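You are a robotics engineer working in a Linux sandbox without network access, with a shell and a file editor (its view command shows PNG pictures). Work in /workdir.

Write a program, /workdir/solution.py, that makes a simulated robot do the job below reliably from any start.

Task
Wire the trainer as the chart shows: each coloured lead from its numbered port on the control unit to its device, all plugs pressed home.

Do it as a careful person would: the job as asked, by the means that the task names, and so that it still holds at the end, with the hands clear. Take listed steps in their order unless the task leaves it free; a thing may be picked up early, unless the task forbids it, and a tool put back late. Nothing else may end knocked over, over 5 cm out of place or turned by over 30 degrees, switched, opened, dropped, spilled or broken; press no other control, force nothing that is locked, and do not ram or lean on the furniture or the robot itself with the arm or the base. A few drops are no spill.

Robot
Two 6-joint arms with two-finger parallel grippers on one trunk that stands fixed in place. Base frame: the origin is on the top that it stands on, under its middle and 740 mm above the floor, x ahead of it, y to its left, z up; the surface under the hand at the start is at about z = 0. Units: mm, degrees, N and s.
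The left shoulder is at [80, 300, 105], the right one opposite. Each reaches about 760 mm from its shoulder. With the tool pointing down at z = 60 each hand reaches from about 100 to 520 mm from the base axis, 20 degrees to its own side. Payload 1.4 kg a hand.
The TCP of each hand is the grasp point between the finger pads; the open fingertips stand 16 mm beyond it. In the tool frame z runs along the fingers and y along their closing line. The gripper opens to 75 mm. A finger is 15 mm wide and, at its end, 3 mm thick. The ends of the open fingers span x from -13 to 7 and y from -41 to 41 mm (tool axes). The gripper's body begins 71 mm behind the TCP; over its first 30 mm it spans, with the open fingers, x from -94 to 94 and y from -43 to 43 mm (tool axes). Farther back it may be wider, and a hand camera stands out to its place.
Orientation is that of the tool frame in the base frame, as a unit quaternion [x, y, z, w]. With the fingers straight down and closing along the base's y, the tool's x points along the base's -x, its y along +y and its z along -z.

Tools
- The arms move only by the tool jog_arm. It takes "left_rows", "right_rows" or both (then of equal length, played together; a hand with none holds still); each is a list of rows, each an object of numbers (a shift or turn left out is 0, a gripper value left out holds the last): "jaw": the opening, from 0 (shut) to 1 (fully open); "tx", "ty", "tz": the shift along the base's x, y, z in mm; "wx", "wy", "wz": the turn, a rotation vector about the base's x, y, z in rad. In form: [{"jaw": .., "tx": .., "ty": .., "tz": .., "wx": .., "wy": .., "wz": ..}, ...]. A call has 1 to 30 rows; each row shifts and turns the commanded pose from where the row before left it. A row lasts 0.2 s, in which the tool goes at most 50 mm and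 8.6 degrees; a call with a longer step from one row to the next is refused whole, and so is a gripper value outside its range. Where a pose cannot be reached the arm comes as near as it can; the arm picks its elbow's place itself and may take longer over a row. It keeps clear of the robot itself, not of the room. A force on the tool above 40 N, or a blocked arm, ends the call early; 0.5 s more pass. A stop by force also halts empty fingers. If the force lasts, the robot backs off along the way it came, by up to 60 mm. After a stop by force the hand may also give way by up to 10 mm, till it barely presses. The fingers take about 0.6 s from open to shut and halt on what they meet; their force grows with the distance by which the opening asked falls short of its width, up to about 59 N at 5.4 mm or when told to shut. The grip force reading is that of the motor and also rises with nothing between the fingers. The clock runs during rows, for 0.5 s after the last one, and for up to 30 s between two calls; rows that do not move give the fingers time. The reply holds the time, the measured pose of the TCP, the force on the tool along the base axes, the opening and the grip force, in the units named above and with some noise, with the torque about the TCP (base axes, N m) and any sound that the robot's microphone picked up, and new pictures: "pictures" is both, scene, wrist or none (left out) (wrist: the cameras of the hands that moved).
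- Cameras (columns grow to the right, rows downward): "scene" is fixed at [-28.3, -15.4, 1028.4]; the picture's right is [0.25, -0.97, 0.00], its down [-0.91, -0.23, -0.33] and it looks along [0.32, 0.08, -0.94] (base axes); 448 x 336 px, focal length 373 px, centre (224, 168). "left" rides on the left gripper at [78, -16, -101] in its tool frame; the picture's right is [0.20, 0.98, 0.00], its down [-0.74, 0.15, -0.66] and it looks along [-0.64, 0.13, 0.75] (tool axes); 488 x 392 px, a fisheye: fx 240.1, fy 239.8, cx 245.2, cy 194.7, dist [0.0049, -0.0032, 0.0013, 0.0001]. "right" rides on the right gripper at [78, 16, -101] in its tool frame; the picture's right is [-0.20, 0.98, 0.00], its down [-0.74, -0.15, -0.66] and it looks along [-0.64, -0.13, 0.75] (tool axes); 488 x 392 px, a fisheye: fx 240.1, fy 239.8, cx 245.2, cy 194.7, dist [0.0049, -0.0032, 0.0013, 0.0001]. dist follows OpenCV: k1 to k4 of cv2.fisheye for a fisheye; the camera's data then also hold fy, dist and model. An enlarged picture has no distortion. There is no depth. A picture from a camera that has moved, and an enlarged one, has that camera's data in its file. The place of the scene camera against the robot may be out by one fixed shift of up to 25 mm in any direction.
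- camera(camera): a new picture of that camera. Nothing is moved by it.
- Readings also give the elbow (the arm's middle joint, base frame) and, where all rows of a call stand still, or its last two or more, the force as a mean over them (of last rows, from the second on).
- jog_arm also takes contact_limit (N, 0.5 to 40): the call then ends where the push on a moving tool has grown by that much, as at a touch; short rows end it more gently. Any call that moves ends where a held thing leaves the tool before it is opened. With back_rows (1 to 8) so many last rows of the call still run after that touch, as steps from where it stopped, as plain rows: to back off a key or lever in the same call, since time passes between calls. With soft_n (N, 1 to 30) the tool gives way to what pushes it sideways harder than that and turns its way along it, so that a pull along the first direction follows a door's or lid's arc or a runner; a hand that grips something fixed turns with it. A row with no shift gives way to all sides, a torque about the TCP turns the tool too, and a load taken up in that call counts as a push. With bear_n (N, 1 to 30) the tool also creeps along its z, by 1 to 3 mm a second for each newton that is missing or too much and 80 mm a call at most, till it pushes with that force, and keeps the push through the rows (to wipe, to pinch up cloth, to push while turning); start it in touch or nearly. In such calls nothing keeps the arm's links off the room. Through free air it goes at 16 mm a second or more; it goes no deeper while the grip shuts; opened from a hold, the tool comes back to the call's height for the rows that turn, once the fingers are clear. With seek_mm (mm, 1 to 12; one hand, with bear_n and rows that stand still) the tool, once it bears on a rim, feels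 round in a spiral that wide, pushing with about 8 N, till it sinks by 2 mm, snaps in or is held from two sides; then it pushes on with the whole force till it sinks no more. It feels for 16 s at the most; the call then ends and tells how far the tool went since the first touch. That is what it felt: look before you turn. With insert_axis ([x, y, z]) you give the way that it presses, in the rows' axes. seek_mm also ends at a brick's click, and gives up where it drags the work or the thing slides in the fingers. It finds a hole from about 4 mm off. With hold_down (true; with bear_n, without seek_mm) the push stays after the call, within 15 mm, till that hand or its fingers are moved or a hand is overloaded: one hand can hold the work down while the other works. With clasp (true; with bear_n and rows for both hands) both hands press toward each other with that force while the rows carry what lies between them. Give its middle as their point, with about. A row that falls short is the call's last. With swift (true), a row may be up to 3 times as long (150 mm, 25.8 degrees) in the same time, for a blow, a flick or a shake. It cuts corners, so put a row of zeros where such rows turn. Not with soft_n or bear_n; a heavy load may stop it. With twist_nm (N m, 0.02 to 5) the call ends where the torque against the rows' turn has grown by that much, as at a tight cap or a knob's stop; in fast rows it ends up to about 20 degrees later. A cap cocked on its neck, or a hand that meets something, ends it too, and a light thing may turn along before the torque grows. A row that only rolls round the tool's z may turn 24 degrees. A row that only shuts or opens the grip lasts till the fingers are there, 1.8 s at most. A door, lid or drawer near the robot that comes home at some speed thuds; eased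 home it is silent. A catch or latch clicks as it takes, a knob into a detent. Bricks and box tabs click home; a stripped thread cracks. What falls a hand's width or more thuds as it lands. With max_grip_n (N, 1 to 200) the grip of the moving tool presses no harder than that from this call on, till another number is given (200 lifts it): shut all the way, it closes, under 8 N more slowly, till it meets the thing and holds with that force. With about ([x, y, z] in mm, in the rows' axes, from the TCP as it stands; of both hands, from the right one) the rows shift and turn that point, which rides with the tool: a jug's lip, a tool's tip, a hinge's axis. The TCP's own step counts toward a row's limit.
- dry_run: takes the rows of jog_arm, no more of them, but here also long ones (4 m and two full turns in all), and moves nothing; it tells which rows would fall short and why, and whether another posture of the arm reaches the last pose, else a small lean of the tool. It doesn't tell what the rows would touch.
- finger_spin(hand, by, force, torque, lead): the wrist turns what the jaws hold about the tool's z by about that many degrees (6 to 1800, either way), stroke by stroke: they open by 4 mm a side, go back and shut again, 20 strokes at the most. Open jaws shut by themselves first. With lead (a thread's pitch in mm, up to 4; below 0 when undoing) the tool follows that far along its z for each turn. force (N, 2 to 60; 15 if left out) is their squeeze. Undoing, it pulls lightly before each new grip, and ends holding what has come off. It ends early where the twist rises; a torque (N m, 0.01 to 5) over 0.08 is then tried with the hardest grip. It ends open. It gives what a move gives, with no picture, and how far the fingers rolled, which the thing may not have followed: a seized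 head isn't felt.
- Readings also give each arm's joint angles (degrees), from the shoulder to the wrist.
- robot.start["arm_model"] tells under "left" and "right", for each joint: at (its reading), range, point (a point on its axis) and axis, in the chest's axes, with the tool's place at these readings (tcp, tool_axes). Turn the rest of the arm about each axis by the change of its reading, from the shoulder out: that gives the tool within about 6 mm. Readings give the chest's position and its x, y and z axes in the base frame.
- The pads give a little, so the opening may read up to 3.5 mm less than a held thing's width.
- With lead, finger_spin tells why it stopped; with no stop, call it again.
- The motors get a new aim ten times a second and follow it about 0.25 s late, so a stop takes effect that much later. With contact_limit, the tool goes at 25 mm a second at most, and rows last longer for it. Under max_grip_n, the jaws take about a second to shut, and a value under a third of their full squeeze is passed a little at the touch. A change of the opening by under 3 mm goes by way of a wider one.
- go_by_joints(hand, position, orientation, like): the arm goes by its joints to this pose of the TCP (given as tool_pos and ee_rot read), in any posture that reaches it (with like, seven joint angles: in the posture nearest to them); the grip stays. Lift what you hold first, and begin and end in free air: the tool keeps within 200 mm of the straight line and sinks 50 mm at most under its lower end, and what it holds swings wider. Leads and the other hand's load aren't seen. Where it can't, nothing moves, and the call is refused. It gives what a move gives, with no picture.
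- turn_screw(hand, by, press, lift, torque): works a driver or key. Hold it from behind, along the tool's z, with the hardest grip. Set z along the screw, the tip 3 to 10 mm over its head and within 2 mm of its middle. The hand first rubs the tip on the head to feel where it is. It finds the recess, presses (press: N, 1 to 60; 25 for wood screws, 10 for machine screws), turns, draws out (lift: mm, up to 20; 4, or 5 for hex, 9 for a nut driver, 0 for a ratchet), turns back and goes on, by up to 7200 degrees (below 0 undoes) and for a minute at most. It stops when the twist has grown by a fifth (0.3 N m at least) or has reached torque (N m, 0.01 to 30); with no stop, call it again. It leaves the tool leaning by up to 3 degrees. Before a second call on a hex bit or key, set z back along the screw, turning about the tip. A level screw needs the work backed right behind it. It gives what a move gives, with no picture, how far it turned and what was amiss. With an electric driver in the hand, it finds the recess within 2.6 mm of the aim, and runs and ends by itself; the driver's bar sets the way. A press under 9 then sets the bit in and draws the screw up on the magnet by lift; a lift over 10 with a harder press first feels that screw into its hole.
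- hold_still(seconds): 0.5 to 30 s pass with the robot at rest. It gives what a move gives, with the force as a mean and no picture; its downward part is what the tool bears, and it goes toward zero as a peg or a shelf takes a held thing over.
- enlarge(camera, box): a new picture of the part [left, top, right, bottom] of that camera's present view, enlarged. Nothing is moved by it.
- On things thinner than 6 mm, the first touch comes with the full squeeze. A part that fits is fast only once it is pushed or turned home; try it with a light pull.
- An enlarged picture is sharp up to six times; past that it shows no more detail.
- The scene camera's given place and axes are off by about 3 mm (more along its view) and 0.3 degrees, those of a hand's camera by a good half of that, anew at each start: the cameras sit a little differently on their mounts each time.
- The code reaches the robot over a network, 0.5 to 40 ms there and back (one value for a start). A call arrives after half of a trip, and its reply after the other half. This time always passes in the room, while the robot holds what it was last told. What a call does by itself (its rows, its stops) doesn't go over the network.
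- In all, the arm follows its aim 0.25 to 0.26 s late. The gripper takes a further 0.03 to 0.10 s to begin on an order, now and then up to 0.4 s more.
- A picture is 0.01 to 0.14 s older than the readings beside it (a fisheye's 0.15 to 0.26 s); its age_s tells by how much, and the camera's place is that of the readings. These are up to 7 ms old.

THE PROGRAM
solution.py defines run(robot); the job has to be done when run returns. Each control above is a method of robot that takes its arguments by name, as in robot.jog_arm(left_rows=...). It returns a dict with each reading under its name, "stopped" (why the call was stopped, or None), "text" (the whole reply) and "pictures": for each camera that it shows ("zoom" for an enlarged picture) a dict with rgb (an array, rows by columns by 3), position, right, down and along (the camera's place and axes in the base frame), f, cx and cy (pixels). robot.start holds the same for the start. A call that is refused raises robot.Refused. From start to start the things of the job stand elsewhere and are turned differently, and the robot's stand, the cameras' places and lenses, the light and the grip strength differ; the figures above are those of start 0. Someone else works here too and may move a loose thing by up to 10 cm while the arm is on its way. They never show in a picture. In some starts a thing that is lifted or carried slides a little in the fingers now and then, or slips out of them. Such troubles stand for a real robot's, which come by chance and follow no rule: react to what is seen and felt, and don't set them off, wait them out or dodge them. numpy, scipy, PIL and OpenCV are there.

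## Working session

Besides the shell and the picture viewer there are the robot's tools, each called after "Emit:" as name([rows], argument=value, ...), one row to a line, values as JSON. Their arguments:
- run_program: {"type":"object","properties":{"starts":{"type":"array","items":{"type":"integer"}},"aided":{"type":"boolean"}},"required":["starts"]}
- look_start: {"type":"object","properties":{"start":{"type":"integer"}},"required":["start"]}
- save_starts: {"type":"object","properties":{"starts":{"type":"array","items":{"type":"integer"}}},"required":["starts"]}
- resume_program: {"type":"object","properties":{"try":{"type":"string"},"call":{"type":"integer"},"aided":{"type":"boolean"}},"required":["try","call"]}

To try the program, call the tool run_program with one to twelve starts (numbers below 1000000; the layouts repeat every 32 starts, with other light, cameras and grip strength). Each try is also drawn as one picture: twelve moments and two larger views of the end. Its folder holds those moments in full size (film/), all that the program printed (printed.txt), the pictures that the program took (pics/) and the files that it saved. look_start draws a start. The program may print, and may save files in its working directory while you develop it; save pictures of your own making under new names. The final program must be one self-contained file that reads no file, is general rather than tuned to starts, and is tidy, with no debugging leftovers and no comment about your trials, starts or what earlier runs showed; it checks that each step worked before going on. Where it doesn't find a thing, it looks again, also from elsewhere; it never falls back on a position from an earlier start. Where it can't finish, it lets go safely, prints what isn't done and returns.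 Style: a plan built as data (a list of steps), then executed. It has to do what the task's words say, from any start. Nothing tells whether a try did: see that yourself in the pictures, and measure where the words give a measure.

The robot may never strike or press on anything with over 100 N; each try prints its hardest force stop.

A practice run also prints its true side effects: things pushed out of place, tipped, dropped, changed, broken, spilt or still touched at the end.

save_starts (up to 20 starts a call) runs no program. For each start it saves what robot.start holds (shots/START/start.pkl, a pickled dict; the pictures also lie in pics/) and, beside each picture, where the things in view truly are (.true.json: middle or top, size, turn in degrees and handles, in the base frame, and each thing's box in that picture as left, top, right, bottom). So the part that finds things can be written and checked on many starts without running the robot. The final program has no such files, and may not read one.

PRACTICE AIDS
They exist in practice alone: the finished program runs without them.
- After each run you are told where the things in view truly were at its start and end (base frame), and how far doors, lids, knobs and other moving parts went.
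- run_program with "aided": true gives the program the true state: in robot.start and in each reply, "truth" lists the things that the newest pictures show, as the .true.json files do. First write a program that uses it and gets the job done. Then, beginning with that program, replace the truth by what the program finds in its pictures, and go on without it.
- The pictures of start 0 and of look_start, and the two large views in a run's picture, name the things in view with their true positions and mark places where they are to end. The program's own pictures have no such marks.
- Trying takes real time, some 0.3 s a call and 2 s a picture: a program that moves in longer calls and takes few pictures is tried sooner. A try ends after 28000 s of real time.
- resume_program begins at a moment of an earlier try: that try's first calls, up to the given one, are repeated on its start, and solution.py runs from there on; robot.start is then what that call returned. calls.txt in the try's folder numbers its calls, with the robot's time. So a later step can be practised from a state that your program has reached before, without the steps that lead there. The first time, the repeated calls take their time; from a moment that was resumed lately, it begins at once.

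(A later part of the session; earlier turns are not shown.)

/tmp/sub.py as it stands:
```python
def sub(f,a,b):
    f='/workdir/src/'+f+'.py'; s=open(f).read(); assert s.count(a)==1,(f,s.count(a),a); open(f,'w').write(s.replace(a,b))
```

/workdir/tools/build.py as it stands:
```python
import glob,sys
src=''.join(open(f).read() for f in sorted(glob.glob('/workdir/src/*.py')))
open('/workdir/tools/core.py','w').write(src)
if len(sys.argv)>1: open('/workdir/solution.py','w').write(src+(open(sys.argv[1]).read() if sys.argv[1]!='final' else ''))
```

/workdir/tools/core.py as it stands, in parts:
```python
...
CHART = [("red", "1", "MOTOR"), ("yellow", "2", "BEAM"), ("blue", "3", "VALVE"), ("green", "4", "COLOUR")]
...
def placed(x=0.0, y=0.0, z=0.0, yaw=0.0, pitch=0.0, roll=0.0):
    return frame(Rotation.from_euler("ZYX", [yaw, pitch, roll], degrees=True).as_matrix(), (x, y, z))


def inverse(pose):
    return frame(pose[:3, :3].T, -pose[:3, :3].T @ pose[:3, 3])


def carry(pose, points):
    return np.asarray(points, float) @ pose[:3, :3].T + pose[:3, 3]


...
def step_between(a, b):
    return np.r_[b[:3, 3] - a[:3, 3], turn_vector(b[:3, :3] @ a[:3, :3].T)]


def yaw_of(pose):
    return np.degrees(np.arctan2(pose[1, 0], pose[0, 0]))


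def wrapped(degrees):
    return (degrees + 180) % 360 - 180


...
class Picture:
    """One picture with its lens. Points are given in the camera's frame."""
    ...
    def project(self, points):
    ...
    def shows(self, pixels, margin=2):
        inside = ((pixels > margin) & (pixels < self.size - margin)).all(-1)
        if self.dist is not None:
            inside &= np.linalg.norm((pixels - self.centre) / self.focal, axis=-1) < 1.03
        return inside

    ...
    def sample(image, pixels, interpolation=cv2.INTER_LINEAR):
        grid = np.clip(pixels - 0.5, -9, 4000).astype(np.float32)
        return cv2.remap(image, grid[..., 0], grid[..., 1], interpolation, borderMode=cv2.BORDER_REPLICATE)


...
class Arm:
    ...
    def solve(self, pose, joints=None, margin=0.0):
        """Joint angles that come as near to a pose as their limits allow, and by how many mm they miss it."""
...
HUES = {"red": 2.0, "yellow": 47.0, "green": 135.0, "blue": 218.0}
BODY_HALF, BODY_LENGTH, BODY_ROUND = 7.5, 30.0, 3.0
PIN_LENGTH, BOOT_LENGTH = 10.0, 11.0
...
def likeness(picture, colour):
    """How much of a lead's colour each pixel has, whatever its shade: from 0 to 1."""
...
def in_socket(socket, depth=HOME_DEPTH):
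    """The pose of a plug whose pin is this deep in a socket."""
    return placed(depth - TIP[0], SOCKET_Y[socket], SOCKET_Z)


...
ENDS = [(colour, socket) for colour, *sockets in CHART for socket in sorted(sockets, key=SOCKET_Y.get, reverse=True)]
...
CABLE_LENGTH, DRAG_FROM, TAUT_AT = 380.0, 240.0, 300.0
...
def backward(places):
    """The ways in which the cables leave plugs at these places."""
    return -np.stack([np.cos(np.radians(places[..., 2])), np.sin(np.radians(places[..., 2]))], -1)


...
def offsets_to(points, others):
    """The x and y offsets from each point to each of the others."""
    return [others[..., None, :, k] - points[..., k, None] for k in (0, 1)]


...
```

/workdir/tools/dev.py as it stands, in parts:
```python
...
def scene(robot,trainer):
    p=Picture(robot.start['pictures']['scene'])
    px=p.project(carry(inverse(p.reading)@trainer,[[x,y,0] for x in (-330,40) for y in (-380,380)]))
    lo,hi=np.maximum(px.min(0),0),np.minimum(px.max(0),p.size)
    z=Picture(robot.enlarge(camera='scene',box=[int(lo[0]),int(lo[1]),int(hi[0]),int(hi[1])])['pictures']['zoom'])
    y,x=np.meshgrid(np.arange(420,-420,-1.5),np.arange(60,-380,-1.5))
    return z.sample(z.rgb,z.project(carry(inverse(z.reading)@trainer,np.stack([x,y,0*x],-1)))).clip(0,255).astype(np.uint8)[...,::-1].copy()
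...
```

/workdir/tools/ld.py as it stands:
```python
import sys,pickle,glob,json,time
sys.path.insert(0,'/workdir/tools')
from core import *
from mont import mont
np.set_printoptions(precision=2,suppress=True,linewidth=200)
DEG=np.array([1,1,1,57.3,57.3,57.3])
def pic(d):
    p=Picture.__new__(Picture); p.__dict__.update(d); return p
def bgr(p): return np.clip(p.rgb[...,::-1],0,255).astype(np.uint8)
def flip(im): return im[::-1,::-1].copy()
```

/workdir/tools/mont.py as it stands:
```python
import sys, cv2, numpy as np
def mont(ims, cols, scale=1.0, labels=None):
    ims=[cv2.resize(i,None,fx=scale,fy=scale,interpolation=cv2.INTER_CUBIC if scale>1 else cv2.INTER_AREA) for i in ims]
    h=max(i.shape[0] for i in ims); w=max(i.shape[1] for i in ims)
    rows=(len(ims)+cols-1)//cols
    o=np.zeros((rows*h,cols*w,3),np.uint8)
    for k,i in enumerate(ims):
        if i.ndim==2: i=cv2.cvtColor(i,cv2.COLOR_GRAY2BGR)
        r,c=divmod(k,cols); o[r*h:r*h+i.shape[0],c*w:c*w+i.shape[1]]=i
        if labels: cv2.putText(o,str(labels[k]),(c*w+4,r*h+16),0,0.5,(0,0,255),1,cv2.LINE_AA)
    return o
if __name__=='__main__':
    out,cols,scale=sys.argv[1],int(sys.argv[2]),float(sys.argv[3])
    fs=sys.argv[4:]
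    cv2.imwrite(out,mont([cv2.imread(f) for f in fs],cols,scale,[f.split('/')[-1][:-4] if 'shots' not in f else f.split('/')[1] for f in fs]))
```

Emit:
run_program(starts=[1,5,12,19,24,30])

```text
start 1: the program ran to its end; ended at 49 s after 47 calls; force stops 0; side effects: none; picture: runs/035_start1/film.png
truly, at the start (base frame, mm): red patch lead middle [211.0, -62.0, 4.0]; red plug middle [306.0, 13.0, 8.0], turned -72.0 degrees; red plug middle [339.0, -56.0, 8.0], turned -69.0 degrees; yellow patch lead middle [231.0, -283.0, 3.0]; yellow plug middle [356.0, -278.0, 8.0], turned -107.0 degrees; yellow plug middle [333.0, -355.0, 8.0], turned -107.0 degrees; blue patch lead middle [224.0, 198.0, 3.0]; blue plug middle [337.0, 250.0, 8.0], turned -84.0 degrees; blue plug middle [345.0, 171.0, 8.0], turned -84.0 degrees; green patch lead middle [285.0, -47.0, 4.0]; green plug middle [410.0, -45.0, 8.0], turned -108.0 degrees; green plug middle [385.0, -121.0, 8.0], turned -109.0 degrees; yellow block middle [405.0, -565.0, 13.0], turned -69.0 degrees; red block middle [305.0, -575.0, 13.0], turned -99.0 degrees; wiring chart middle [634.0, -44.0, 188.0], turned -90.0 degrees; upper arm link middle [392.0, -727.0, 162.0], turned to 0.0 degrees (shut 0.0, open 90.0)
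truly, at the end (base frame, mm): red patch lead middle [211.0, -62.0, 4.0]; red plug middle [306.0, 13.0, 8.0], turned -72.0 degrees; red plug middle [339.0, -56.0, 8.0], turned -69.0 degrees; yellow patch lead middle [231.0, -283.0, 3.0]; yellow plug middle [356.0, -278.0, 8.0], turned -107.0 degrees; yellow plug middle [333.0, -355.0, 8.0], turned -107.0 degrees; blue patch lead middle [224.0, 198.0, 3.0]; blue plug middle [337.0, 250.0, 8.0], turned -84.0 degrees; blue plug middle [345.0, 171.0, 8.0], turned -84.0 degrees; green patch lead middle [285.0, -47.0, 4.0]; green plug middle [410.0, -45.0, 8.0], turned -108.0 degrees; green plug middle [385.0, -121.0, 8.0], turned -109.0 degrees; red block middle [305.0, -575.0, 13.0], turned -99.0 degrees; yellow block middle [405.0, -565.0, 13.0], turned -69.0 degrees; forearm link middle [393.0, -728.0, 267.0], turned to -0.0 degrees (shut 0.0, open 90.0); upper arm link middle [392.0, -727.0, 162.0], turned to 0.0 degrees (shut 0.0, open 90.0)
truly, parts that move: upper arm link turns from 0 (shut) to 90 (open) degrees: 0 at the start, 0 to 0 on the way, 0 at the end; forearm link turns from 0 (shut) to 90 (open) degrees: -0 at the start, -0 to -0 on the way, -0 at the end

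start 5: the program ran to its end; ended at 49 s after 47 calls; force stops 0; side effects: none; picture: runs/035_start5/film.png
truly, at the start (base frame, mm): red patch lead middle [268.0, 11.0, 3.0]; red plug middle [392.0, 27.0, 8.0], turned -100.0 degrees; red plug middle [376.0, -51.0, 8.0], turned -103.0 degrees; yellow patch lead middle [274.0, -290.0, 4.0]; yellow plug middle [388.0, -334.0, 8.0], turned -127.0 degrees; yellow plug middle [338.0, -397.0, 8.0], turned -131.0 degrees; blue patch lead middle [225.0, 94.0, 4.0]; blue plug middle [347.0, 153.0, 8.0], turned -73.0 degrees; blue plug middle [336.0, 68.0, 8.0], turned -76.0 degrees; green patch lead middle [306.0, -223.0, 4.0]; green plug middle [404.0, -149.0, 8.0], turned -71.0 degrees; green plug middle [433.0, -224.0, 8.0], turned -73.0 degrees; wiring chart middle [680.0, -82.0, 188.0], turned -88.0 degrees; yellow block middle [455.0, -615.0, 13.0], turned -69.0 degrees; red block middle [355.0, -625.0, 13.0], turned -99.0 degrees
truly, at the end (base frame, mm): red patch lead middle [268.0, 11.0, 3.0]; red plug middle [392.0, 27.0, 8.0], turned -100.0 degrees; red plug middle [376.0, -51.0, 8.0], turned -103.0 degrees; yellow patch lead middle [274.0, -290.0, 4.0]; yellow plug middle [388.0, -334.0, 8.0], turned -127.0 degrees; yellow plug middle [338.0, -397.0, 8.0], turned -131.0 degrees; blue patch lead middle [225.0, 94.0, 4.0]; blue plug middle [347.0, 153.0, 8.0], turned -73.0 degrees; blue plug middle [336.0, 68.0, 8.0], turned -76.0 degrees; green patch lead middle [306.0, -223.0, 4.0]; green plug middle [404.0, -149.0, 8.0], turned -71.0 degrees; green plug middle [433.0, -224.0, 8.0], turned -73.0 degrees; red block middle [355.0, -625.0, 13.0], turned -99.0 degrees; yellow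 block middle [455.0, -615.0, 13.0], turned -69.0 degrees; forearm link middle [443.0, -778.0, 267.0], turned to -0.0 degrees (shut 0.0, open 90.0); upper arm link middle [442.0, -777.0, 162.0], turned to 0.0 degrees (shut 0.0, open 90.0)
truly, parts that move: forearm link turns from 0 (shut) to 90 (open) degrees: -0 at the start, -0 to -0 on the way, -0 at the end; upper arm link turns from 0 (shut) to 90 (open) degrees: 0 at the start, 0 to 0 on the way, 0 at the end

start 12: the program ran to its end; ended at 47 s after 47 calls; force stops 0; side effects: none; picture: runs/035_start12/film.png
truly, at the start (base frame, mm): red patch lead middle [193.0, 0.0, 3.0]; red plug middle [295.0, 70.0, 8.0], turned -74.0 degrees; red plug middle [317.0, -7.0, 8.0], turned -74.0 degrees; yellow patch lead middle [192.0, -211.0, 4.0]; yellow plug middle [317.0, -190.0, 8.0], turned -98.0 degrees; yellow plug middle [300.0, -268.0, 8.0], turned -100.0 degrees; blue patch lead middle [190.0, 273.0, 3.0]; blue plug middle [312.0, 301.0, 8.0], turned -96.0 degrees; blue plug middle [304.0, 222.0, 8.0], turned -96.0 degrees; green patch lead middle [246.0, -161.0, 3.0]; green plug middle [330.0, -70.0, 8.0], turned -61.0 degrees; green plug middle [370.0, -139.0, 8.0], turned -63.0 degrees; yellow block middle [405.0, -515.0, 13.0], turned -69.0 degrees; red block middle [305.0, -525.0, 13.0], turned -99.0 degrees; wiring chart middle [637.0, -40.0, 188.0], turned -90.0 degrees; upper arm link middle [392.0, -677.0, 162.0], turned to 0.0 degrees (shut 0.0, open 90.0)
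truly, at the end (base frame, mm): red patch lead middle [193.0, 0.0, 3.0]; red plug middle [295.0, 70.0, 8.0], turned -74.0 degrees; red plug middle [317.0, -7.0, 8.0], turned -74.0 degrees; yellow patch lead middle [192.0, -211.0, 4.0]; yellow plug middle [317.0, -190.0, 8.0], turned -98.0 degrees; yellow plug middle [300.0, -268.0, 8.0], turned -100.0 degrees; blue patch lead middle [190.0, 273.0, 3.0]; blue plug middle [312.0, 301.0, 8.0], turned -96.0 degrees; blue plug middle [304.0, 222.0, 8.0], turned -96.0 degrees; green patch lead middle [246.0, -161.0, 3.0]; green plug middle [330.0, -70.0, 8.0], turned -61.0 degrees; green plug middle [370.0, -139.0, 8.0], turned -63.0 degrees; red block middle [305.0, -525.0, 13.0], turned -99.0 degrees; forearm link middle [393.0, -678.0, 267.0], turned to -0.0 degrees (shut 0.0, open 90.0); yellow block middle [405.0, -515.0, 13.0], turned -69.0 degrees; upper arm link middle [392.0, -677.0, 162.0], turned to 0.0 degrees (shut 0.0, open 90.0)
truly, parts that move: upper arm link turns from 0 (shut) to 90 (open) degrees: 0 at the start, 0 to 0 on the way, 0 at the end; arm turret turns from -30 (shut) to 90 (open) degrees: -0 at the start, -0 to -0 on the way, -0 at the end; forearm link turns from 0 (shut) to 90 (open) degrees: -0 at the start, -0 to -0 on the way, -0 at the end

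start 19: the program ran to its end; ended at 49 s after 47 calls; force stops 0; side effects: none; picture: runs/035_start19/film.png
truly, at the start (base frame, mm): red patch lead middle [273.0, 78.0, 4.0]; red plug middle [397.0, 75.0, 8.0], turned -110.0 degrees; red plug middle [371.0, 0.0, 8.0], turned -113.0 degrees; yellow patch lead middle [285.0, -342.0, 3.0]; yellow plug middle [398.0, -290.0, 8.0], turned -84.0 degrees; yellow plug middle [406.0, -370.0, 8.0], turned -84.0 degrees; blue patch lead middle [205.0, 129.0, 3.0]; blue plug middle [285.0, 225.0, 8.0], turned -59.0 degrees; blue plug middle [326.0, 156.0, 8.0], turned -59.0 degrees; green patch lead middle [235.0, -93.0, 3.0]; green plug middle [356.0, -64.0, 8.0], turned -95.0 degrees; green plug middle [349.0, -144.0, 8.0], turned -95.0 degrees; yellow block middle [405.0, -565.0, 13.0], turned -69.0 degrees; red block middle [305.0, -575.0, 13.0], turned -99.0 degrees; wiring chart middle [632.0, -55.0, 188.0], turned -90.0 degrees; upper arm link middle [392.0, -727.0, 162.0], turned to 0.0 degrees (shut 0.0, open 90.0)
truly, at the end (base frame, mm): red patch lead middle [273.0, 78.0, 4.0]; red plug middle [397.0, 75.0, 8.0], turned -110.0 degrees; red plug middle [371.0, 0.0, 8.0], turned -113.0 degrees; yellow patch lead middle [285.0, -342.0, 3.0]; yellow plug middle [398.0, -290.0, 8.0], turned -84.0 degrees; yellow plug middle [406.0, -370.0, 8.0], turned -84.0 degrees; blue patch lead middle [205.0, 129.0, 3.0]; blue plug middle [285.0, 225.0, 8.0], turned -59.0 degrees; blue plug middle [326.0, 156.0, 8.0], turned -59.0 degrees; green patch lead middle [235.0, -93.0, 3.0]; green plug middle [356.0, -64.0, 8.0], turned -95.0 degrees; green plug middle [349.0, -144.0, 8.0], turned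 -95.0 degrees; red block middle [305.0, -575.0, 13.0], turned -99.0 degrees; yellow block middle [405.0, -565.0, 13.0], turned -69.0 degrees; forearm link middle [393.0, -728.0, 267.0], turned to -0.0 degrees (shut 0.0, open 90.0); upper arm link middle [392.0, -727.0, 162.0], turned to 0.0 degrees (shut 0.0, open 90.0)
truly, parts that move: upper arm link turns from 0 (shut) to 90 (open) degrees: 0 at the start, 0 to 0 on the way, 0 at the end; forearm link turns from 0 (shut) to 90 (open) degrees: -0 at the start, -0 to -0 on the way, -0 at the end; suction wrist turns from 0 (shut) to 120 (open) degrees: 0 at the start, 0 to 0 on the way, 0 at the end

start 24: the program ran to its end; ended at 50 s after 48 calls; force stops 0; side effects: none; picture: runs/035_start24/film.png
truly, at the start (base frame, mm): red patch lead middle [214.0, 133.0, 4.0]; red plug middle [336.0, 130.0, 8.0], turned -112.0 degrees; red plug middle [312.0, 54.0, 8.0], turned -110.0 degrees; yellow patch lead middle [268.0, -176.0, 3.0]; yellow plug middle [392.0, -177.0, 8.0], turned -109.0 degrees; yellow plug middle [366.0, -252.0, 8.0], turned -109.0 degrees; blue patch lead middle [264.0, 213.0, 4.0]; blue plug middle [348.0, 304.0, 8.0], turned -61.0 degrees; blue plug middle [387.0, 234.0, 8.0], turned -62.0 degrees; green patch lead middle [296.0, 105.0, 10.0]; green plug middle [411.0, 69.0, 8.0], turned -125.0 degrees; green plug middle [365.0, 3.0, 8.0], turned -125.0 degrees; yellow block middle [405.0, -515.0, 13.0], turned -69.0 degrees; red block middle [305.0, -525.0, 13.0], turned -99.0 degrees; wiring chart middle [634.0, -16.0, 188.0], turned -88.0 degrees; upper arm link middle [392.0, -677.0, 162.0], turned to 0.0 degrees (shut 0.0, open 90.0)
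truly, at the end (base frame, mm): red patch lead middle [214.0, 133.0, 4.0]; red plug middle [336.0, 130.0, 8.0], turned -112.0 degrees; red plug middle [312.0, 54.0, 8.0], turned -110.0 degrees; yellow patch lead middle [268.0, -176.0, 3.0]; yellow plug middle [392.0, -177.0, 8.0], turned -109.0 degrees; yellow plug middle [366.0, -252.0, 8.0], turned -109.0 degrees; blue patch lead middle [264.0, 213.0, 4.0]; blue plug middle [348.0, 304.0, 8.0], turned -61.0 degrees; blue plug middle [387.0, 234.0, 8.0], turned -62.0 degrees; green patch lead middle [296.0, 105.0, 10.0]; green plug middle [411.0, 69.0, 8.0], turned -125.0 degrees; green plug middle [365.0, 3.0, 8.0], turned -125.0 degrees; red block middle [305.0, -525.0, 13.0], turned -99.0 degrees; yellow block middle [405.0, -515.0, 13.0], turned -69.0 degrees; forearm link middle [393.0, -678.0, 267.0], turned to -0.0 degrees (shut 0.0, open 90.0); upper arm link middle [392.0, -677.0, 162.0], turned to 0.0 degrees (shut 0.0, open 90.0)
truly, parts that move: upper arm link turns from 0 (shut) to 90 (open) degrees: 0 at the start, 0 to 0 on the way, 0 at the end; arm turret turns from -30 (shut) to 90 (open) degrees: -0 at the start, -0 to -0 on the way, -0 at the end; forearm link turns from 0 (shut) to 90 (open) degrees: -0 at the start, -0 to -0 on the way, -0 at the end

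start 30: the program ran to its end; ended at 48 s after 47 calls; force stops 0; side effects: none; picture: runs/035_start30/film.png
truly, at the start (base frame, mm): red patch lead middle [202.0, 103.0, 3.0]; red plug middle [325.0, 84.0, 8.0], turned -117.0 degrees; red plug middle [288.0, 11.0, 8.0], turned -113.0 degrees; yellow patch lead middle [201.0, -283.0, 3.0]; yellow plug middle [309.0, -221.0, 8.0], turned -79.0 degrees; yellow plug middle [324.0, -299.0, 8.0], turned -79.0 degrees; blue patch lead middle [253.0, 239.0, 3.0]; blue plug middle [378.0, 235.0, 8.0], turned -110.0 degrees; blue plug middle [350.0, 160.0, 8.0], turned -110.0 degrees; green patch lead middle [245.0, 8.0, 4.0]; green plug middle [366.0, -12.0, 8.0], turned -120.0 degrees; green plug middle [331.0, -84.0, 8.0], turned -119.0 degrees; yellow block middle [405.0, -515.0, 13.0], turned -69.0 degrees; red block middle [305.0, -525.0, 13.0], turned -99.0 degrees; wiring chart middle [629.0, -15.0, 188.0], turned -90.0 degrees; upper arm link middle [392.0, -677.0, 162.0], turned to 0.0 degrees (shut 0.0, open 90.0)
truly, at the end (base frame, mm): red patch lead middle [202.0, 103.0, 3.0]; red plug middle [325.0, 84.0, 8.0], turned -117.0 degrees; red plug middle [288.0, 11.0, 8.0], turned -113.0 degrees; yellow patch lead middle [201.0, -283.0, 3.0]; yellow plug middle [309.0, -221.0, 8.0], turned -79.0 degrees; yellow plug middle [324.0, -299.0, 8.0], turned -79.0 degrees; blue patch lead middle [253.0, 239.0, 3.0]; blue plug middle [378.0, 235.0, 8.0], turned -110.0 degrees; blue plug middle [350.0, 160.0, 8.0], turned -110.0 degrees; green patch lead middle [245.0, 8.0, 4.0]; green plug middle [366.0, -12.0, 8.0], turned -120.0 degrees; green plug middle [331.0, -84.0, 8.0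], turned -119.0 degrees; red block middle [305.0, -525.0, 13.0], turned -99.0 degrees; yellow block middle [405.0, -515.0, 13.0], turned -69.0 degrees; forearm link middle [393.0, -678.0, 267.0], turned to -0.0 degrees (shut 0.0, open 90.0); upper arm link middle [392.0, -677.0, 162.0], turned to 0.0 degrees (shut 0.0, open 90.0)
truly, parts that move: upper arm link turns from 0 (shut) to 90 (open) degrees: 0 at the start, 0 to 0 on the way, 0 at the end; arm turret turns from -30 (shut) to 90 (open) degrees: -0 at the start, -0 to -0 on the way, -0 at the end; forearm link turns from 0 (shut) to 90 (open) degrees: -0 at the start, -0 to -0 on the way, -0 at the end
```

```bash
cd /workdir/tools; cat > t_scene.py <<'EOF'
from ld import *
def load(s): return pickle.load(open(f'/workdir/runs/035_start{s}/scene.pkl','rb'))
def flat(ps,cam,step=1.0):
    y,x=np.meshgrid(np.arange(440,-440,-step),np.arange(40,-400,-step)); g=carry(inverse(cam),np.stack([x,y,0*x+2],-1))
    out=np.zeros(x.shape+(3,),np.float32)
    for p in ps:
        px=p.project(g); m=p.shows(px); out[m]=p.sample(p.rgb,px,cv2.INTER_CUBIC)[m]
    return out.clip(0,255).astype(np.uint8)[...,::-1].copy()
if __name__=='__main__':
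    ims=[]
    for s in (1,5,12,19,24,30):
        D=load(s); lens=Picture(D['whole']); ps=[Picture(d,lens.balance) for d in D['table']]
        print(s,[(p.size,p.focal,abs(p.reading-lens.reading).max().round(3)) for p in ps[:1]])
        ims.append(flat(ps,inverse(D['trainers'][0])@lens.reading))
    cv2.imwrite('/workdir/view/a.png',np.vstack([np.hstack(ims[k:k+2]) for k in (0,2,4)]))
EOF
python3 t_scene.py
```

```text
1 [(array([448, 336]), array([669., 669.]), np.float64(0.0))]
5 [(array([448, 336]), array([688.6, 688.6]), np.float64(0.0))]
12 [(array([448, 336]), array([630.7, 630.7]), np.float64(0.0))]
19 [(array([448, 336]), array([328.1, 328.1]), np.float64(0.0))]
24 [(array([448, 336]), array([651.1, 651.1]), np.float64(0.0))]
30 [(array([448, 336]), array([627.5, 627.5]), np.float64(0.0))]
```

View /workdir/view/a.png

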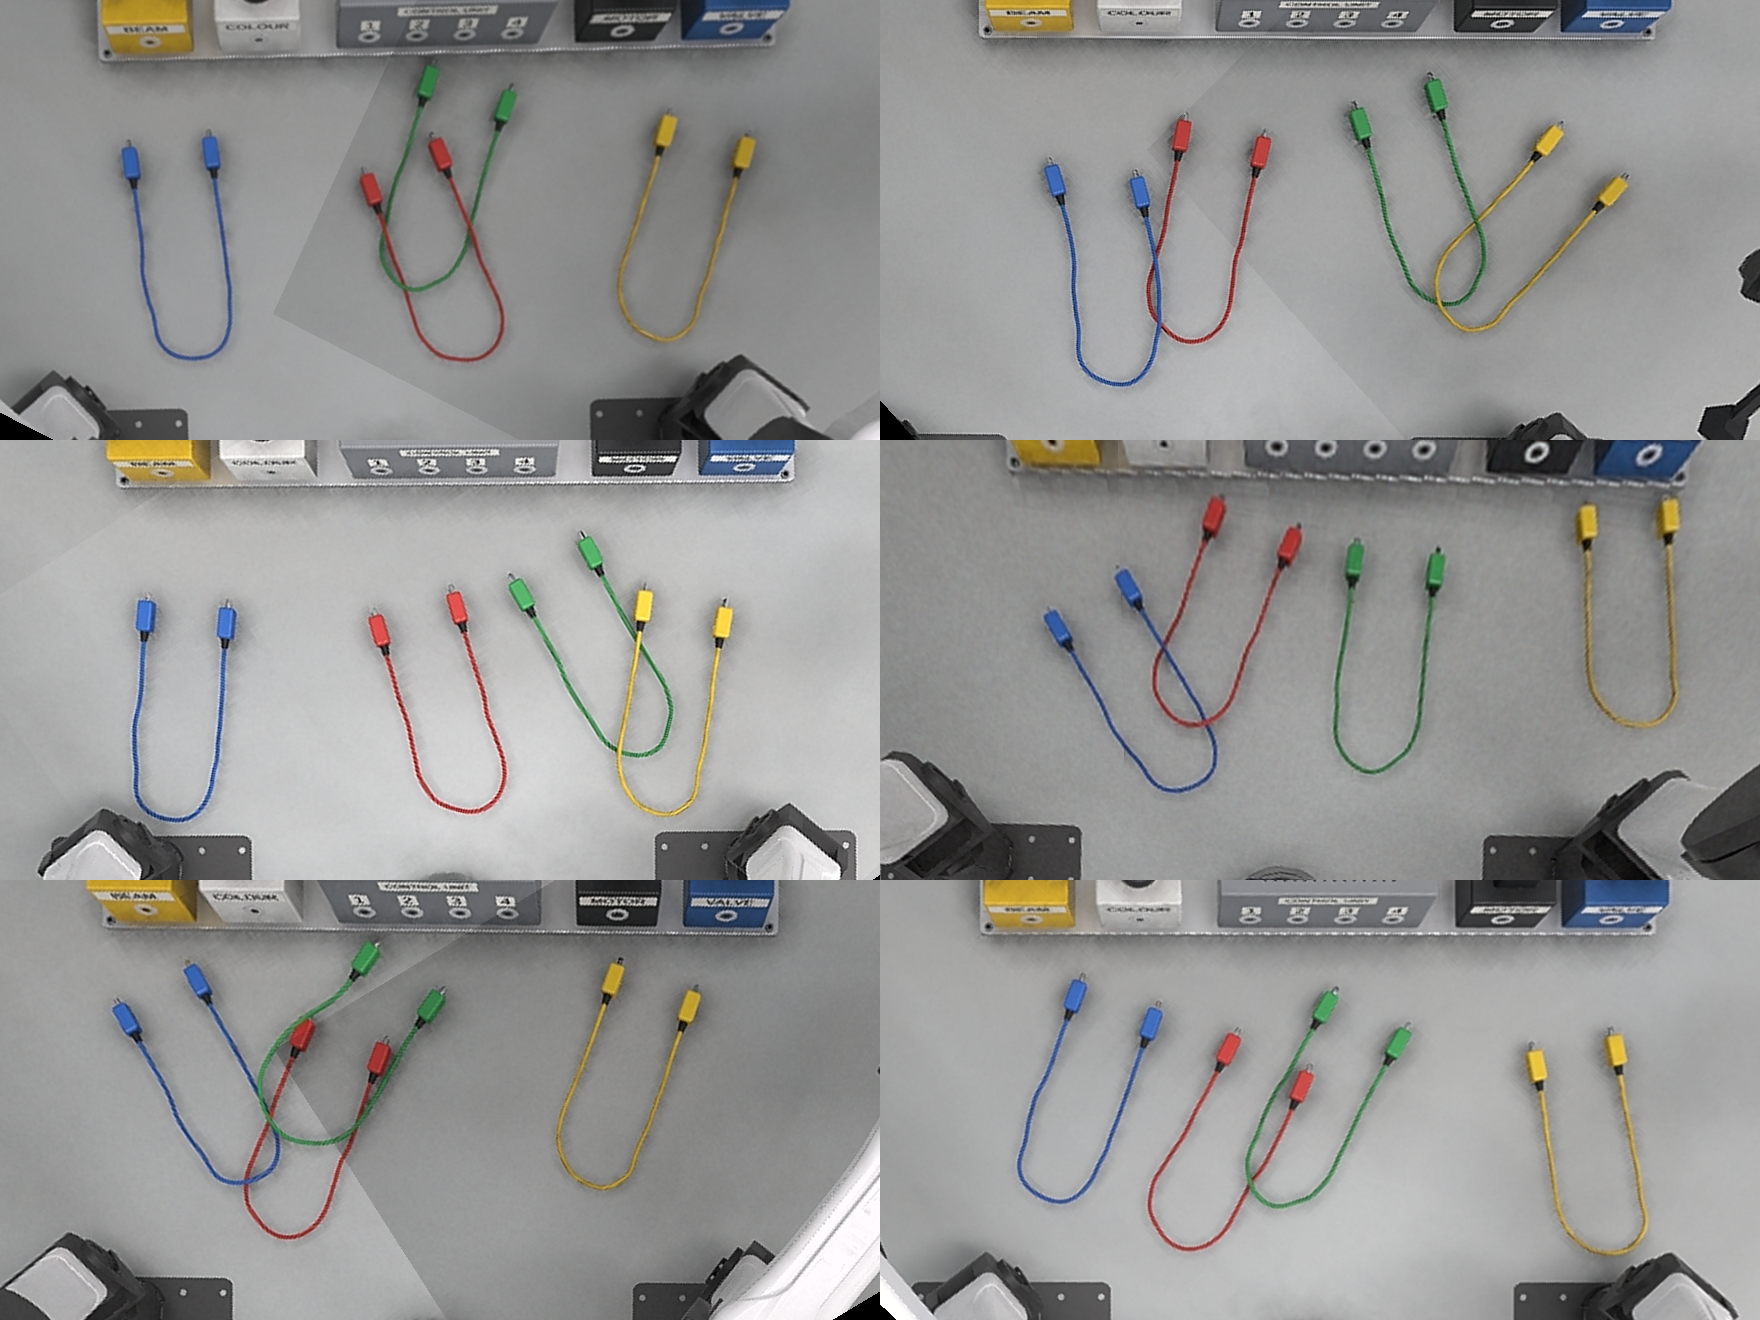

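```bash
cd /workdir/tools; python3 - <<'EOF'
from ld import *
import os
for s in sorted(map(int,os.listdir('/workdir/shots'))):
    p=pickle.load(open(f'/workdir/shots/{s}/start.pkl','rb'))['pictures']['scene']
    print(s,np.round(p['position']).astype(int).tolist(),round(p['f']),p.get('model') or '',p['rgb'].shape[:2] if p['rgb'].shape[:2]!=(336,448) else '','d' if p.get('dist') else '',end=' | ')
EOF
```

```text
0 [-28, -15, 1028] 373    | 1 [-34, 85, 1026] 350    | 2 [97, -48, 1051] 336    | 3 [98, -58, 1064] 337    | 4 [-32, 63, 1031] 361    | 5 [118, 80, 1072] 361    | 6 [91, -128, 1012] 335    | 7 [-129, 76, 1364] 462    | 8 [86, 79, 1077] 343    | 9 [103, -97, 1035] 331    | 10 [-37, -103, 1027] 352    | 11 [-10, 63, 1038] 357    | 12 [96, -78, 1063] 330    | 13 [-53, 126, 1015] 342    | 14 [43, 157, 1041] 332    | 15 [151, -251, 1069] 326    | 16 [-201, 88, 1343] 462    | 17 [38, 106, 1050] 332    | 18 [118, -184, 1028] 334    | 19 [-73, -12, 615] 172    | 20 [161, -102, 1058] 338    | 21 [-63, 108, 1014] 344    | 22 [128, -102, 1048] 364    | 23 [-76, -3, 611] 226    | 24 [-47, -152, 1011] 341    | 25 [-166, -123, 1343] 462    | 26 [-56, 261, 1358] 462    | 27 [34, -58, 1053] 349    | 28 [170, -86, 1062] 327    | 29 [90, 68, 1063] 338    | 30 [65, 129, 1053] 329    | 31 [-202, -483, 692] 462    | 
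```

Emit:
save_starts(starts=[1000,1001,1002,1003,1004,1005,1006,1007,1008,1009,1010,1011,1012,1013,1014,1015,1016,1017,1018,1019])

```text
shots/1000: start.pkl, pics/000_scene.true.json, pics/000_right.true.json, pics/000_left.true.json
shots/1001: start.pkl, pics/000_scene.true.json, pics/000_right.true.json, pics/000_left.true.json
shots/1002: start.pkl, pics/000_scene.true.json, pics/000_right.true.json, pics/000_left.true.json
shots/1003: start.pkl, pics/000_scene.true.json, pics/000_right.true.json, pics/000_left.true.json
shots/1004: start.pkl, pics/000_scene.true.json, pics/000_right.true.json, pics/000_left.true.json
shots/1005: start.pkl, pics/000_scene.true.json, pics/000_right.true.json, pics/000_left.true.json
shots/1006: start.pkl, pics/000_scene.true.json, pics/000_right.true.json, pics/000_left.true.json
shots/1007: start.pkl, pics/000_scene.true.json, pics/000_right.true.json, pics/000_left.true.json
shots/1008: start.pkl, pics/000_scene.true.json, pics/000_right.true.json, pics/000_left.true.json
shots/1009: start.pkl, pics/000_scene.true.json, pics/000_right.true.json, pics/000_left.true.json
shots/1010: start.pkl, pics/000_scene.true.json, pics/000_right.true.json, pics/000_left.true.json
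shots/1011: start.pkl, pics/000_scene.true.json, pics/000_right.true.json, pics/000_left.true.json
shots/1012: start.pkl, pics/000_scene.true.json, pics/000_right.true.json, pics/000_left.true.json
shots/1013: start.pkl, pics/000_scene.true.json, pics/000_right.true.json, pics/000_left.true.json
shots/1014: start.pkl, pics/000_scene.true.json, pics/000_right.true.json, pics/000_left.true.json
shots/1015: start.pkl, pics/000_scene.true.json, pics/000_right.true.json, pics/000_left.true.json
shots/1016: start.pkl, pics/000_scene.true.json, pics/000_right.true.json, pics/000_left.true.json
shots/1017: start.pkl, pics/000_scene.true.json, pics/000_right.true.json, pics/000_left.true.json
shots/1018: start.pkl, pics/000_scene.true.json, pics/000_right.true.json, pics/000_left.true.json
shots/1019: start.pkl, pics/000_scene.true.json, pics/000_right.true.json, pics/000_left.true.json
```

```bash
cd /workdir/tools; python3 - <<'EOF'
from ld import *
for s in range(1000,1020):
    p=pickle.load(open(f'/workdir/shots/{s}/start.pkl','rb'))['pictures']['scene']
    print(s,s%32,np.round(p['position']).astype(int).tolist(),round(p['f']),p.get('model') or '',p['rgb'].shape[:2] if p['rgb'].shape[:2]!=(336,448) else '','d' if p.get('dist') else '',end=' | ')
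ims=[cv2.imread(f'/workdir/shots/{s}/pics/000_scene.png') for s in (19,23,31)]
cv2.imwrite('/workdir/view/a.png',np.hstack(ims))
EOF
```

```text
1000 8 [21, 196, 1032] 365    | 1001 9 [35, -50, 1026] 326    | 1002 10 [117, -85, 1070] 326    | 1003 11 [-17, 66, 1036] 358    | 1004 12 [72, -124, 1053] 334    | 1005 13 [-81, -25, 1014] 398    | 1006 14 [5, 123, 1036] 335    | 1007 15 [171, -135, 1086] 361    | 1008 16 [-91, 152, 1375] 462    | 1009 17 [-58, -100, 1020] 356    | 1010 18 [136, 28, 1062] 385    | 1011 19 [106, 32, 1073] 335    | 1012 20 [48, -189, 1010] 343    | 1013 21 [-80, 83, 1010] 355    | 1014 22 [-35, -64, 1013] 357    | 1015 23 [-23, -18, 1038] 388    | 1016 24 [132, -110, 1067] 325    | 1017 25 [98, -101, 1055] 332    | 1018 26 [110, 222, 1034] 356    | 1019 27 [-42, -19, 1030] 395    | 
```

View /workdir/view/a.png

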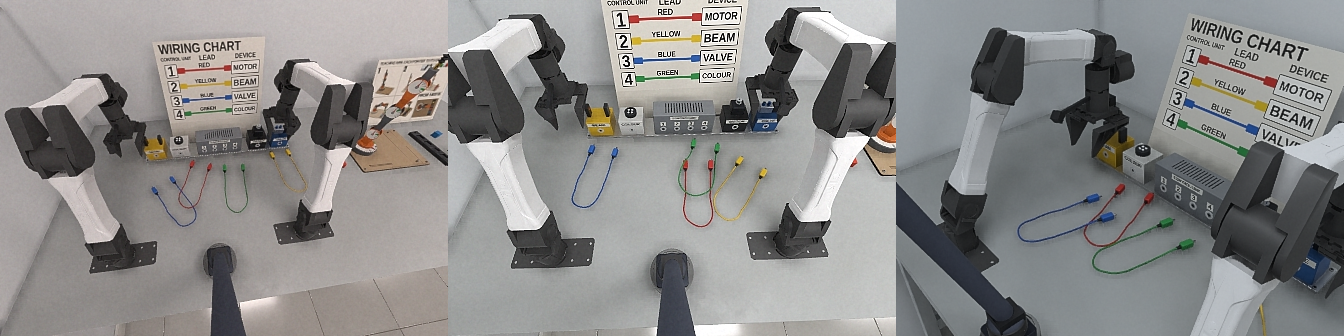

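```bash
cd /workdir; cat > src/g_view.py <<'EOF'


# ---------------------------------------------------------------- following the cables

MAP_CORNER = np.array([-400.0, -465.0])
MAP_GRID = np.stack(np.meshgrid(np.arange(MAP_CORNER[0], -8), np.arange(MAP_CORNER[1], 465), [2.0]), -1)[:, :, 0]
PACE, BENDS = 5.0, np.linspace(-24, 24, 9)


def follow(tint, start, goal):
    """A cable's course over a map of its colour between two places: a beam search that bridges hidden stretches."""
    courses, scores, finished = start[None, None], np.zeros(1), []
    for left in np.arange(CABLE_LENGTH + 20, 0, -PACE):
        tips = np.repeat(courses[:, -1], len(BENDS), 0)
        tips[:, 2] += np.tile(BENDS, len(courses))
        tips[:, :2] += PACE * backward(tips)
        scores = (scores[:, None] - (BENDS / 34) ** 2).ravel() - 0.3
        scores += Picture.sample(tint, tips[None, :, :2] - MAP_CORNER + 0.5)[0]
        gaps = np.linalg.norm(tips[:, :2] - goal[:2], axis=1)
        order = np.argsort(0.2 * np.maximum(gaps - left, 0) - scores)
        cells = np.round(tips[order] / (2.5, 2.5, 10)) @ (1, 1e3, 1e6)
        kept = order[np.sort(np.unique(cells, return_index=True)[1])[:400]]
        courses, scores = np.concatenate([courses[kept // len(BENDS)], tips[kept, None]], 1), scores[kept]
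        if left < 130:
            totals = scores - 0.5 * gaps[kept] - abs(wrapped(tips[kept, 2] - goal[2] + 180)) / 30
            finished.append((totals.max(), courses[totals.argmax(), :, :2]))
    return max(finished, key=lambda entry: entry[0])[1]


class Overview:
    """The fixed camera, which tells how the cables run and which passes over which."""

    def __init__(self, robot, trainer, plugs):
        """Finds the camera's true pose from where it sees the plugs that the hands have found."""
        self.robot, self.lens = robot, Picture(robot.camera(camera="scene")["pictures"]["scene"])
        self.back = inverse(self.lens.reading) @ trainer
        blobs = {colour: cv2.GaussianBlur(likeness(self.lens, colour), (0, 0), 1.5) for colour in HUES}
        for reach in (40, 6):
            shifts = np.stack(np.meshgrid(*[np.linspace(-reach, reach, 17)] * 3), -1).reshape(17, -1, 3)
            rated = []
            for yaw in np.linspace(-reach, reach, 9) / 10:
                seen = sum(self.lens.sample(blobs[ENDS[end][0]], self.pixels(carry(placed(yaw=yaw), pose[:3, 3]) + shifts))
                           for end, pose in plugs.items()) - (shifts ** 2).sum(2) / 2e4
                rated.append((seen.max(), placed(*shifts.reshape(-1, 3)[seen.argmax()], yaw)))
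            self.back = self.back @ max(rated, key=lambda entry: entry[0])[1]

    def pixels(self, points, picture=None):
        return (picture or self.lens).project(carry(self.back, points))

    def enlarge(self, xs, ys):
        """An enlarged picture of the table between these bounds, or else the whole view."""
        corners = np.clip(self.pixels(list(itertools.product(xs, ys, [0]))), 0, self.lens.size)
        box = np.r_[corners.min(0), corners.max(0)].astype(int)
        if min(box[2:] - box[:2]) < 20:
            return Picture(self.robot.camera(camera="scene")["pictures"]["scene"], self.lens.balance)
        return Picture(self.robot.enlarge(camera="scene", box=box.tolist())["pictures"]["zoom"], self.lens.balance)

    def boot_end(self, plug):
        """The place on the table's map at which a plug's cable is seen to begin."""
        eye, point = inverse(self.back)[:3, 3], carry(plug, (-BODY_LENGTH / 2 - BOOT_LENGTH, 0, 0))
        return np.r_[(eye + (point - eye) * (eye[2] - 2) / (eye[2] - point[2]))[:2], yaw_of(plug)]

    def courses(self, plugs):
        """Each cable's course from plug to plug, for the poses of all ends."""
        tints = np.zeros((len(CHART),) + MAP_GRID.shape[:2], np.float32)
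        for y in (-310, 0, 310):
            picture = self.enlarge((-350, -10), (y - 150, y + 150))
            pixels = self.pixels(MAP_GRID, picture)
            shown = picture.shows(pixels) & (abs(MAP_GRID[..., 1] - y) < 156)
            tints[:, shown] = [picture.sample(likeness(picture, colour), pixels)[shown] for colour, *_ in CHART]
        return [np.vstack([a[:2, 3], follow(cv2.GaussianBlur(np.pad(tint[:-1, :-1], (0, 1)), (0, 0), 1.2),
                                            self.boot_end(a), self.boot_end(b)), b[:2, 3]])
                for tint, a, b in zip(tints, plugs[::2], plugs[1::2])]

    def layering(self, courses, loose):
        """Looks closely at each crossing that involves a loose lead, and gives a layout's `under` and `links`."""
        under, links, close_ups = np.zeros((len(CHART),) * 2, bool), np.zeros((len(CHART),) * 2, int), []
        for a, b in itertools.combinations(range(len(CHART)), 2):
            signs = crossings(courses[a], courses[b]) * loose.reshape(-1, 2)[[a, b]].any()
            for i, j in np.argwhere(signs):
                (start, end), (other_start, other_end) = courses[a][i:i + 2], courses[b][j:j + 2]
                share = np.linalg.solve(np.c_[end - start, other_start - other_end], other_start - start)[0]
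                x, y = start + share * (end - start)
                spot = np.array([[(x + dx, y + dy, 2) for dx in (-1, 0, 1) for dy in (-1, 0, 1)]])
                picture = next((seen for seen in close_ups if seen.shows(self.pixels(spot, seen), 8).all()), None)
                if picture is None:
                    picture = self.enlarge((x - 70, x + 70), (y - 70, y + 70))
                    close_ups.append(picture)
                tint_a, tint_b = (picture.sample(likeness(picture, CHART[k][0]), self.pixels(spot, picture)).mean()
                                  for k in (a, b))
                lower, upper, sign = (b, a, signs[i, j]) if tint_a > tint_b else (a, b, -signs[i, j])
                under[lower, upper] = True
                links[lower, upper] += sign
        return under, links
EOF
cat > /tmp/e2.py <<'EOF'
import sys; sys.path.insert(0,'/tmp')
from sub import sub
sub('g_plan','''def hindrance(places''','''def crossings(course, other):
    """For each pair of segments of two courses: 1 if the other crosses to the left, -1 if to the right, else 0."""
    def passing(line, points):
        (x, y), way = offsets_to(line[..., :-1, :], points), np.diff(line, axis=-2)
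        return np.diff((way[..., :1] * y > way[..., 1:2] * x).astype(np.int8))
    return passing(course, other) * abs(passing(other, course)).swapaxes(-1, -2)


def hindrance(places''')
EOF
python3 /tmp/e2.py; python3 tools/build.py; cd tools; cat > t_trace.py <<'EOF'
from t_scene import *
class RS:
    def __init__(s,D): s.D=D; s.k=0
    def camera(s,camera): return {'pictures':{'scene':s.D['whole']}}
    def enlarge(s,camera,box):
        m=np.array([box[0]+box[2],box[1]+box[3]])/2; w=s.D['whole']; ray=np.r_[(m-(w['cx'],w['cy']))/w['f'],1]
        d=min(s.D['table'],key=lambda d:np.abs(Picture(d).project(ray*100)-(224,168)).max())
        return {'pictures':{'zoom':d}}
ims=[]
for s in (1,5,12,19,24,30):
    D=load(s); t=time.time(); O=Overview(RS(D),D['trainers'][0],D['plugs']); t1=time.time()
    P=[D['plugs'][e] for e in range(8)]; C=O.courses(P); t2=time.time(); U,L=O.layering(C,np.ones(8,bool))
    print(s,(step_between(inverse(O.lens.reading)@D['trainers'][0],O.back)*DEG).round(1),f'{t1-t:.1f} {t2-t1:.1f}',[5*(len(c)-3) for c in C],' '.join(f'{CHART[a][0][0]}<{CHART[b][0][0]}:{L[a,b]}' for a,b in np.argwhere(U)))
    im=flat([Picture(d,O.lens.balance) for d in D['table']],inverse(O.back))
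    for c in C:
        for p in c: cv2.circle(im,(int(round(440-p[1])),int(round(40-p[0]))),0,(255,255,255),-1)
    for p in P: cv2.circle(im,(int(round(440-p[1,3])),int(round(40-p[0,3]))),2,(0,0,0),-1)
    ims.append(im[40:400,100:780])
cv2.imwrite('/workdir/view/a.png',np.vstack([np.hstack(ims[k:k+2]) for k in (0,2,4)]))
EOF
python3 t_trace.py
```

```text
1 [  2.4  11.4 -14.2  -0.   -0.6  -1.5] 0.3 1.4 [390, 395, 390, 390] r<g:-1 g<r:-2
5 [-5.9  1.6 -3.6  0.   0.1  0.4] 0.2 1.7 [390, 395, 395, 390] r<b:0 y<g:1 g<y:1
12 [ 11.   10.2 -10.6   0.   -0.1  -0.4] 0.3 1.3 [390, 390, 390, 390] g<y:0
19 [25.1 -5.1 -5.2 -0.   0.9  1.2] 0.3 2.4 [395, 395, 400, 395] r<b:1 b<r:1
24 [-4.2  7.7 -7.8 -0.   0.1  0.3] 0.1 1.2 [390, 395, 390, 395] r<b:-1 r<g:0 b<r:-1
30 [ 6.7 10.4 -9.   0.   0.   0. ] 0.3 1.6 [390, 390, 390, 390] r<g:1
```

View /workdir/view/a.png

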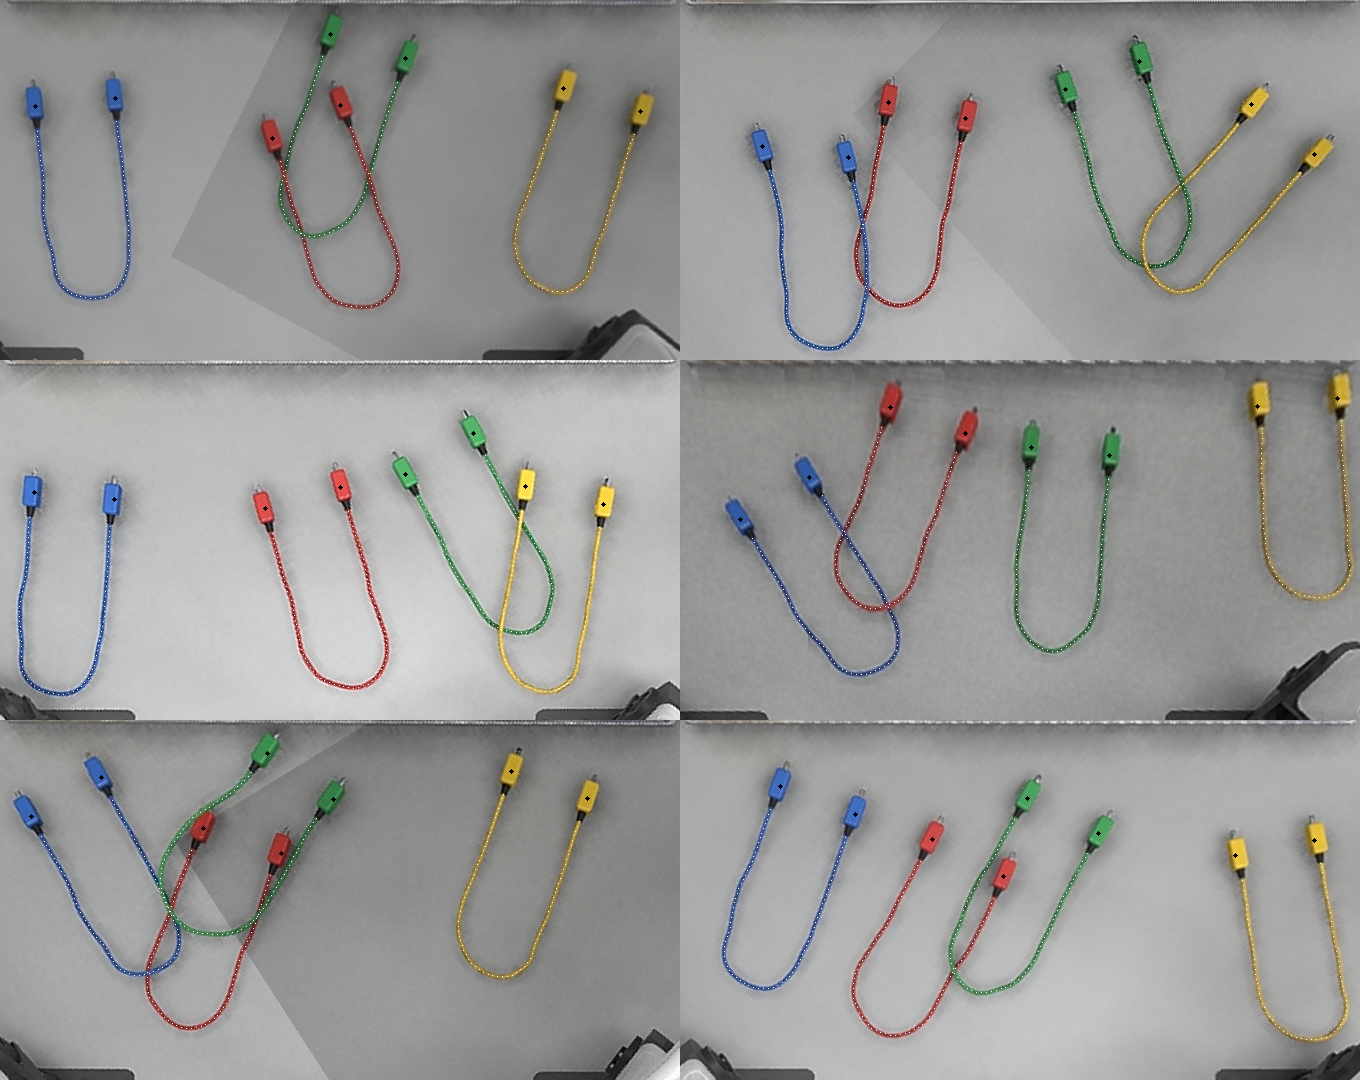

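```bash
cd /workdir/tools; cat > t_trace2.py <<'EOF'
from ld import *
import re
from t_scene import flat
def states(run):
    zs=[]; sc=json.load(open(f'/workdir/runs/{run}/pics/000_scene.json'))
    for f in sorted(glob.glob(f'/workdir/runs/{run}/pics/*_zoom.json'),key=lambda f:int(f.split('/')[-1].split('_')[0])):
        d=json.load(open(f))
        if abs(d['position'][2]-sc['position'][2])<1: d['rgb']=cv2.imread(f[:-5]+'.png')[...,::-1]; zs.append(d)
    L=open(f'/workdir/runs/{run}/log.txt').read(); m=re.search(r'left True \(([-\d.]+),([-\d.]+),0.0\|(-?\d+)',L); tr=placed(float(m[1]),float(m[2]),0,float(m[3]))
    out=[]
    for l in re.findall(r'  survey .*',L):
        P={}
        for c,side,x,y,z,yaw in re.findall(r'(\w)([lr])\(([-\d.]+),([-\d.]+),([-\d.]+)\|(-?\d+)',l): P['rybg'.index(c)*2+(side=='r')]=placed(float(x),float(y),float(z),float(yaw))
        out.append(P)
    return tr,zs,out
class RS:
    def camera(s,camera): return {'pictures':{'scene':s.d}}
    def enlarge(s,camera,box): return {'pictures':{'zoom':s.d}}
if __name__=='__main__':
  ims=[]
  for run,ks in (('034_start0',(4,5,14,15,16,17,18,20,24)),('034_start2',(8,17,18))):
    tr,zs,S=states(run); R=RS(); R.d=zs[0]; O=Overview(R,tr,S[0])
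    for k in ks:
        R.d=zs[k]; P=[S[k].get(e,in_socket(ENDS[e][1])) for e in range(8)]; C=O.courses(P); U,L=O.layering(C,np.ones(8,bool))
        print(k,[5*(len(c)-3) for c in C],' '.join(f'{CHART[a][0][0]}<{CHART[b][0][0]}:{L[a,b]}' for a,b in np.argwhere(U)))
        im=flat([Picture(R.d)],inverse(O.back))
        for c in C:
            for p in c: cv2.circle(im,(int(round(440-p[1])),int(round(40-p[0]))),0,(255,255,255),-1)
        ims.append(im[50:370,330:790] if '0'==run[-1] else im[50:370,200:660])
  cv2.imwrite('/workdir/view/a.png',np.vstack([np.hstack(ims[k:k+4]) for k in (0,4,8)]))
EOF
python3 t_trace2.py
```

```text
4 [395, 385, 400, 380] g<r:0 g<y:1
5 [395, 390, 400, 400] g<y:0
14 [395, 390, 400, 400] y<g:0
15 [400, 390, 400, 385] r<g:-1 y<g:0 g<r:-1 g<y:0
16 [400, 390, 400, 375] r<g:-1 g<r:-1 g<y:0
17 [400, 385, 400, 400] y<g:1
18 [400, 390, 400, 385] r<g:1 g<r:1 g<y:0
20 [400, 385, 400, 375] r<g:1 y<g:1 g<r:1
24 [400, 400, 400, 400] r<y:-1
8 [385, 380, 390, 395] r<g:1 g<r:1
17 [395, 400, 390, 400] r<y:-1 r<b:0 g<r:1 g<y:-1 g<b:1
18 [395, 400, 390, 400] r<y:-1 r<b:0 g<r:1 g<y:-1 g<b:1
```

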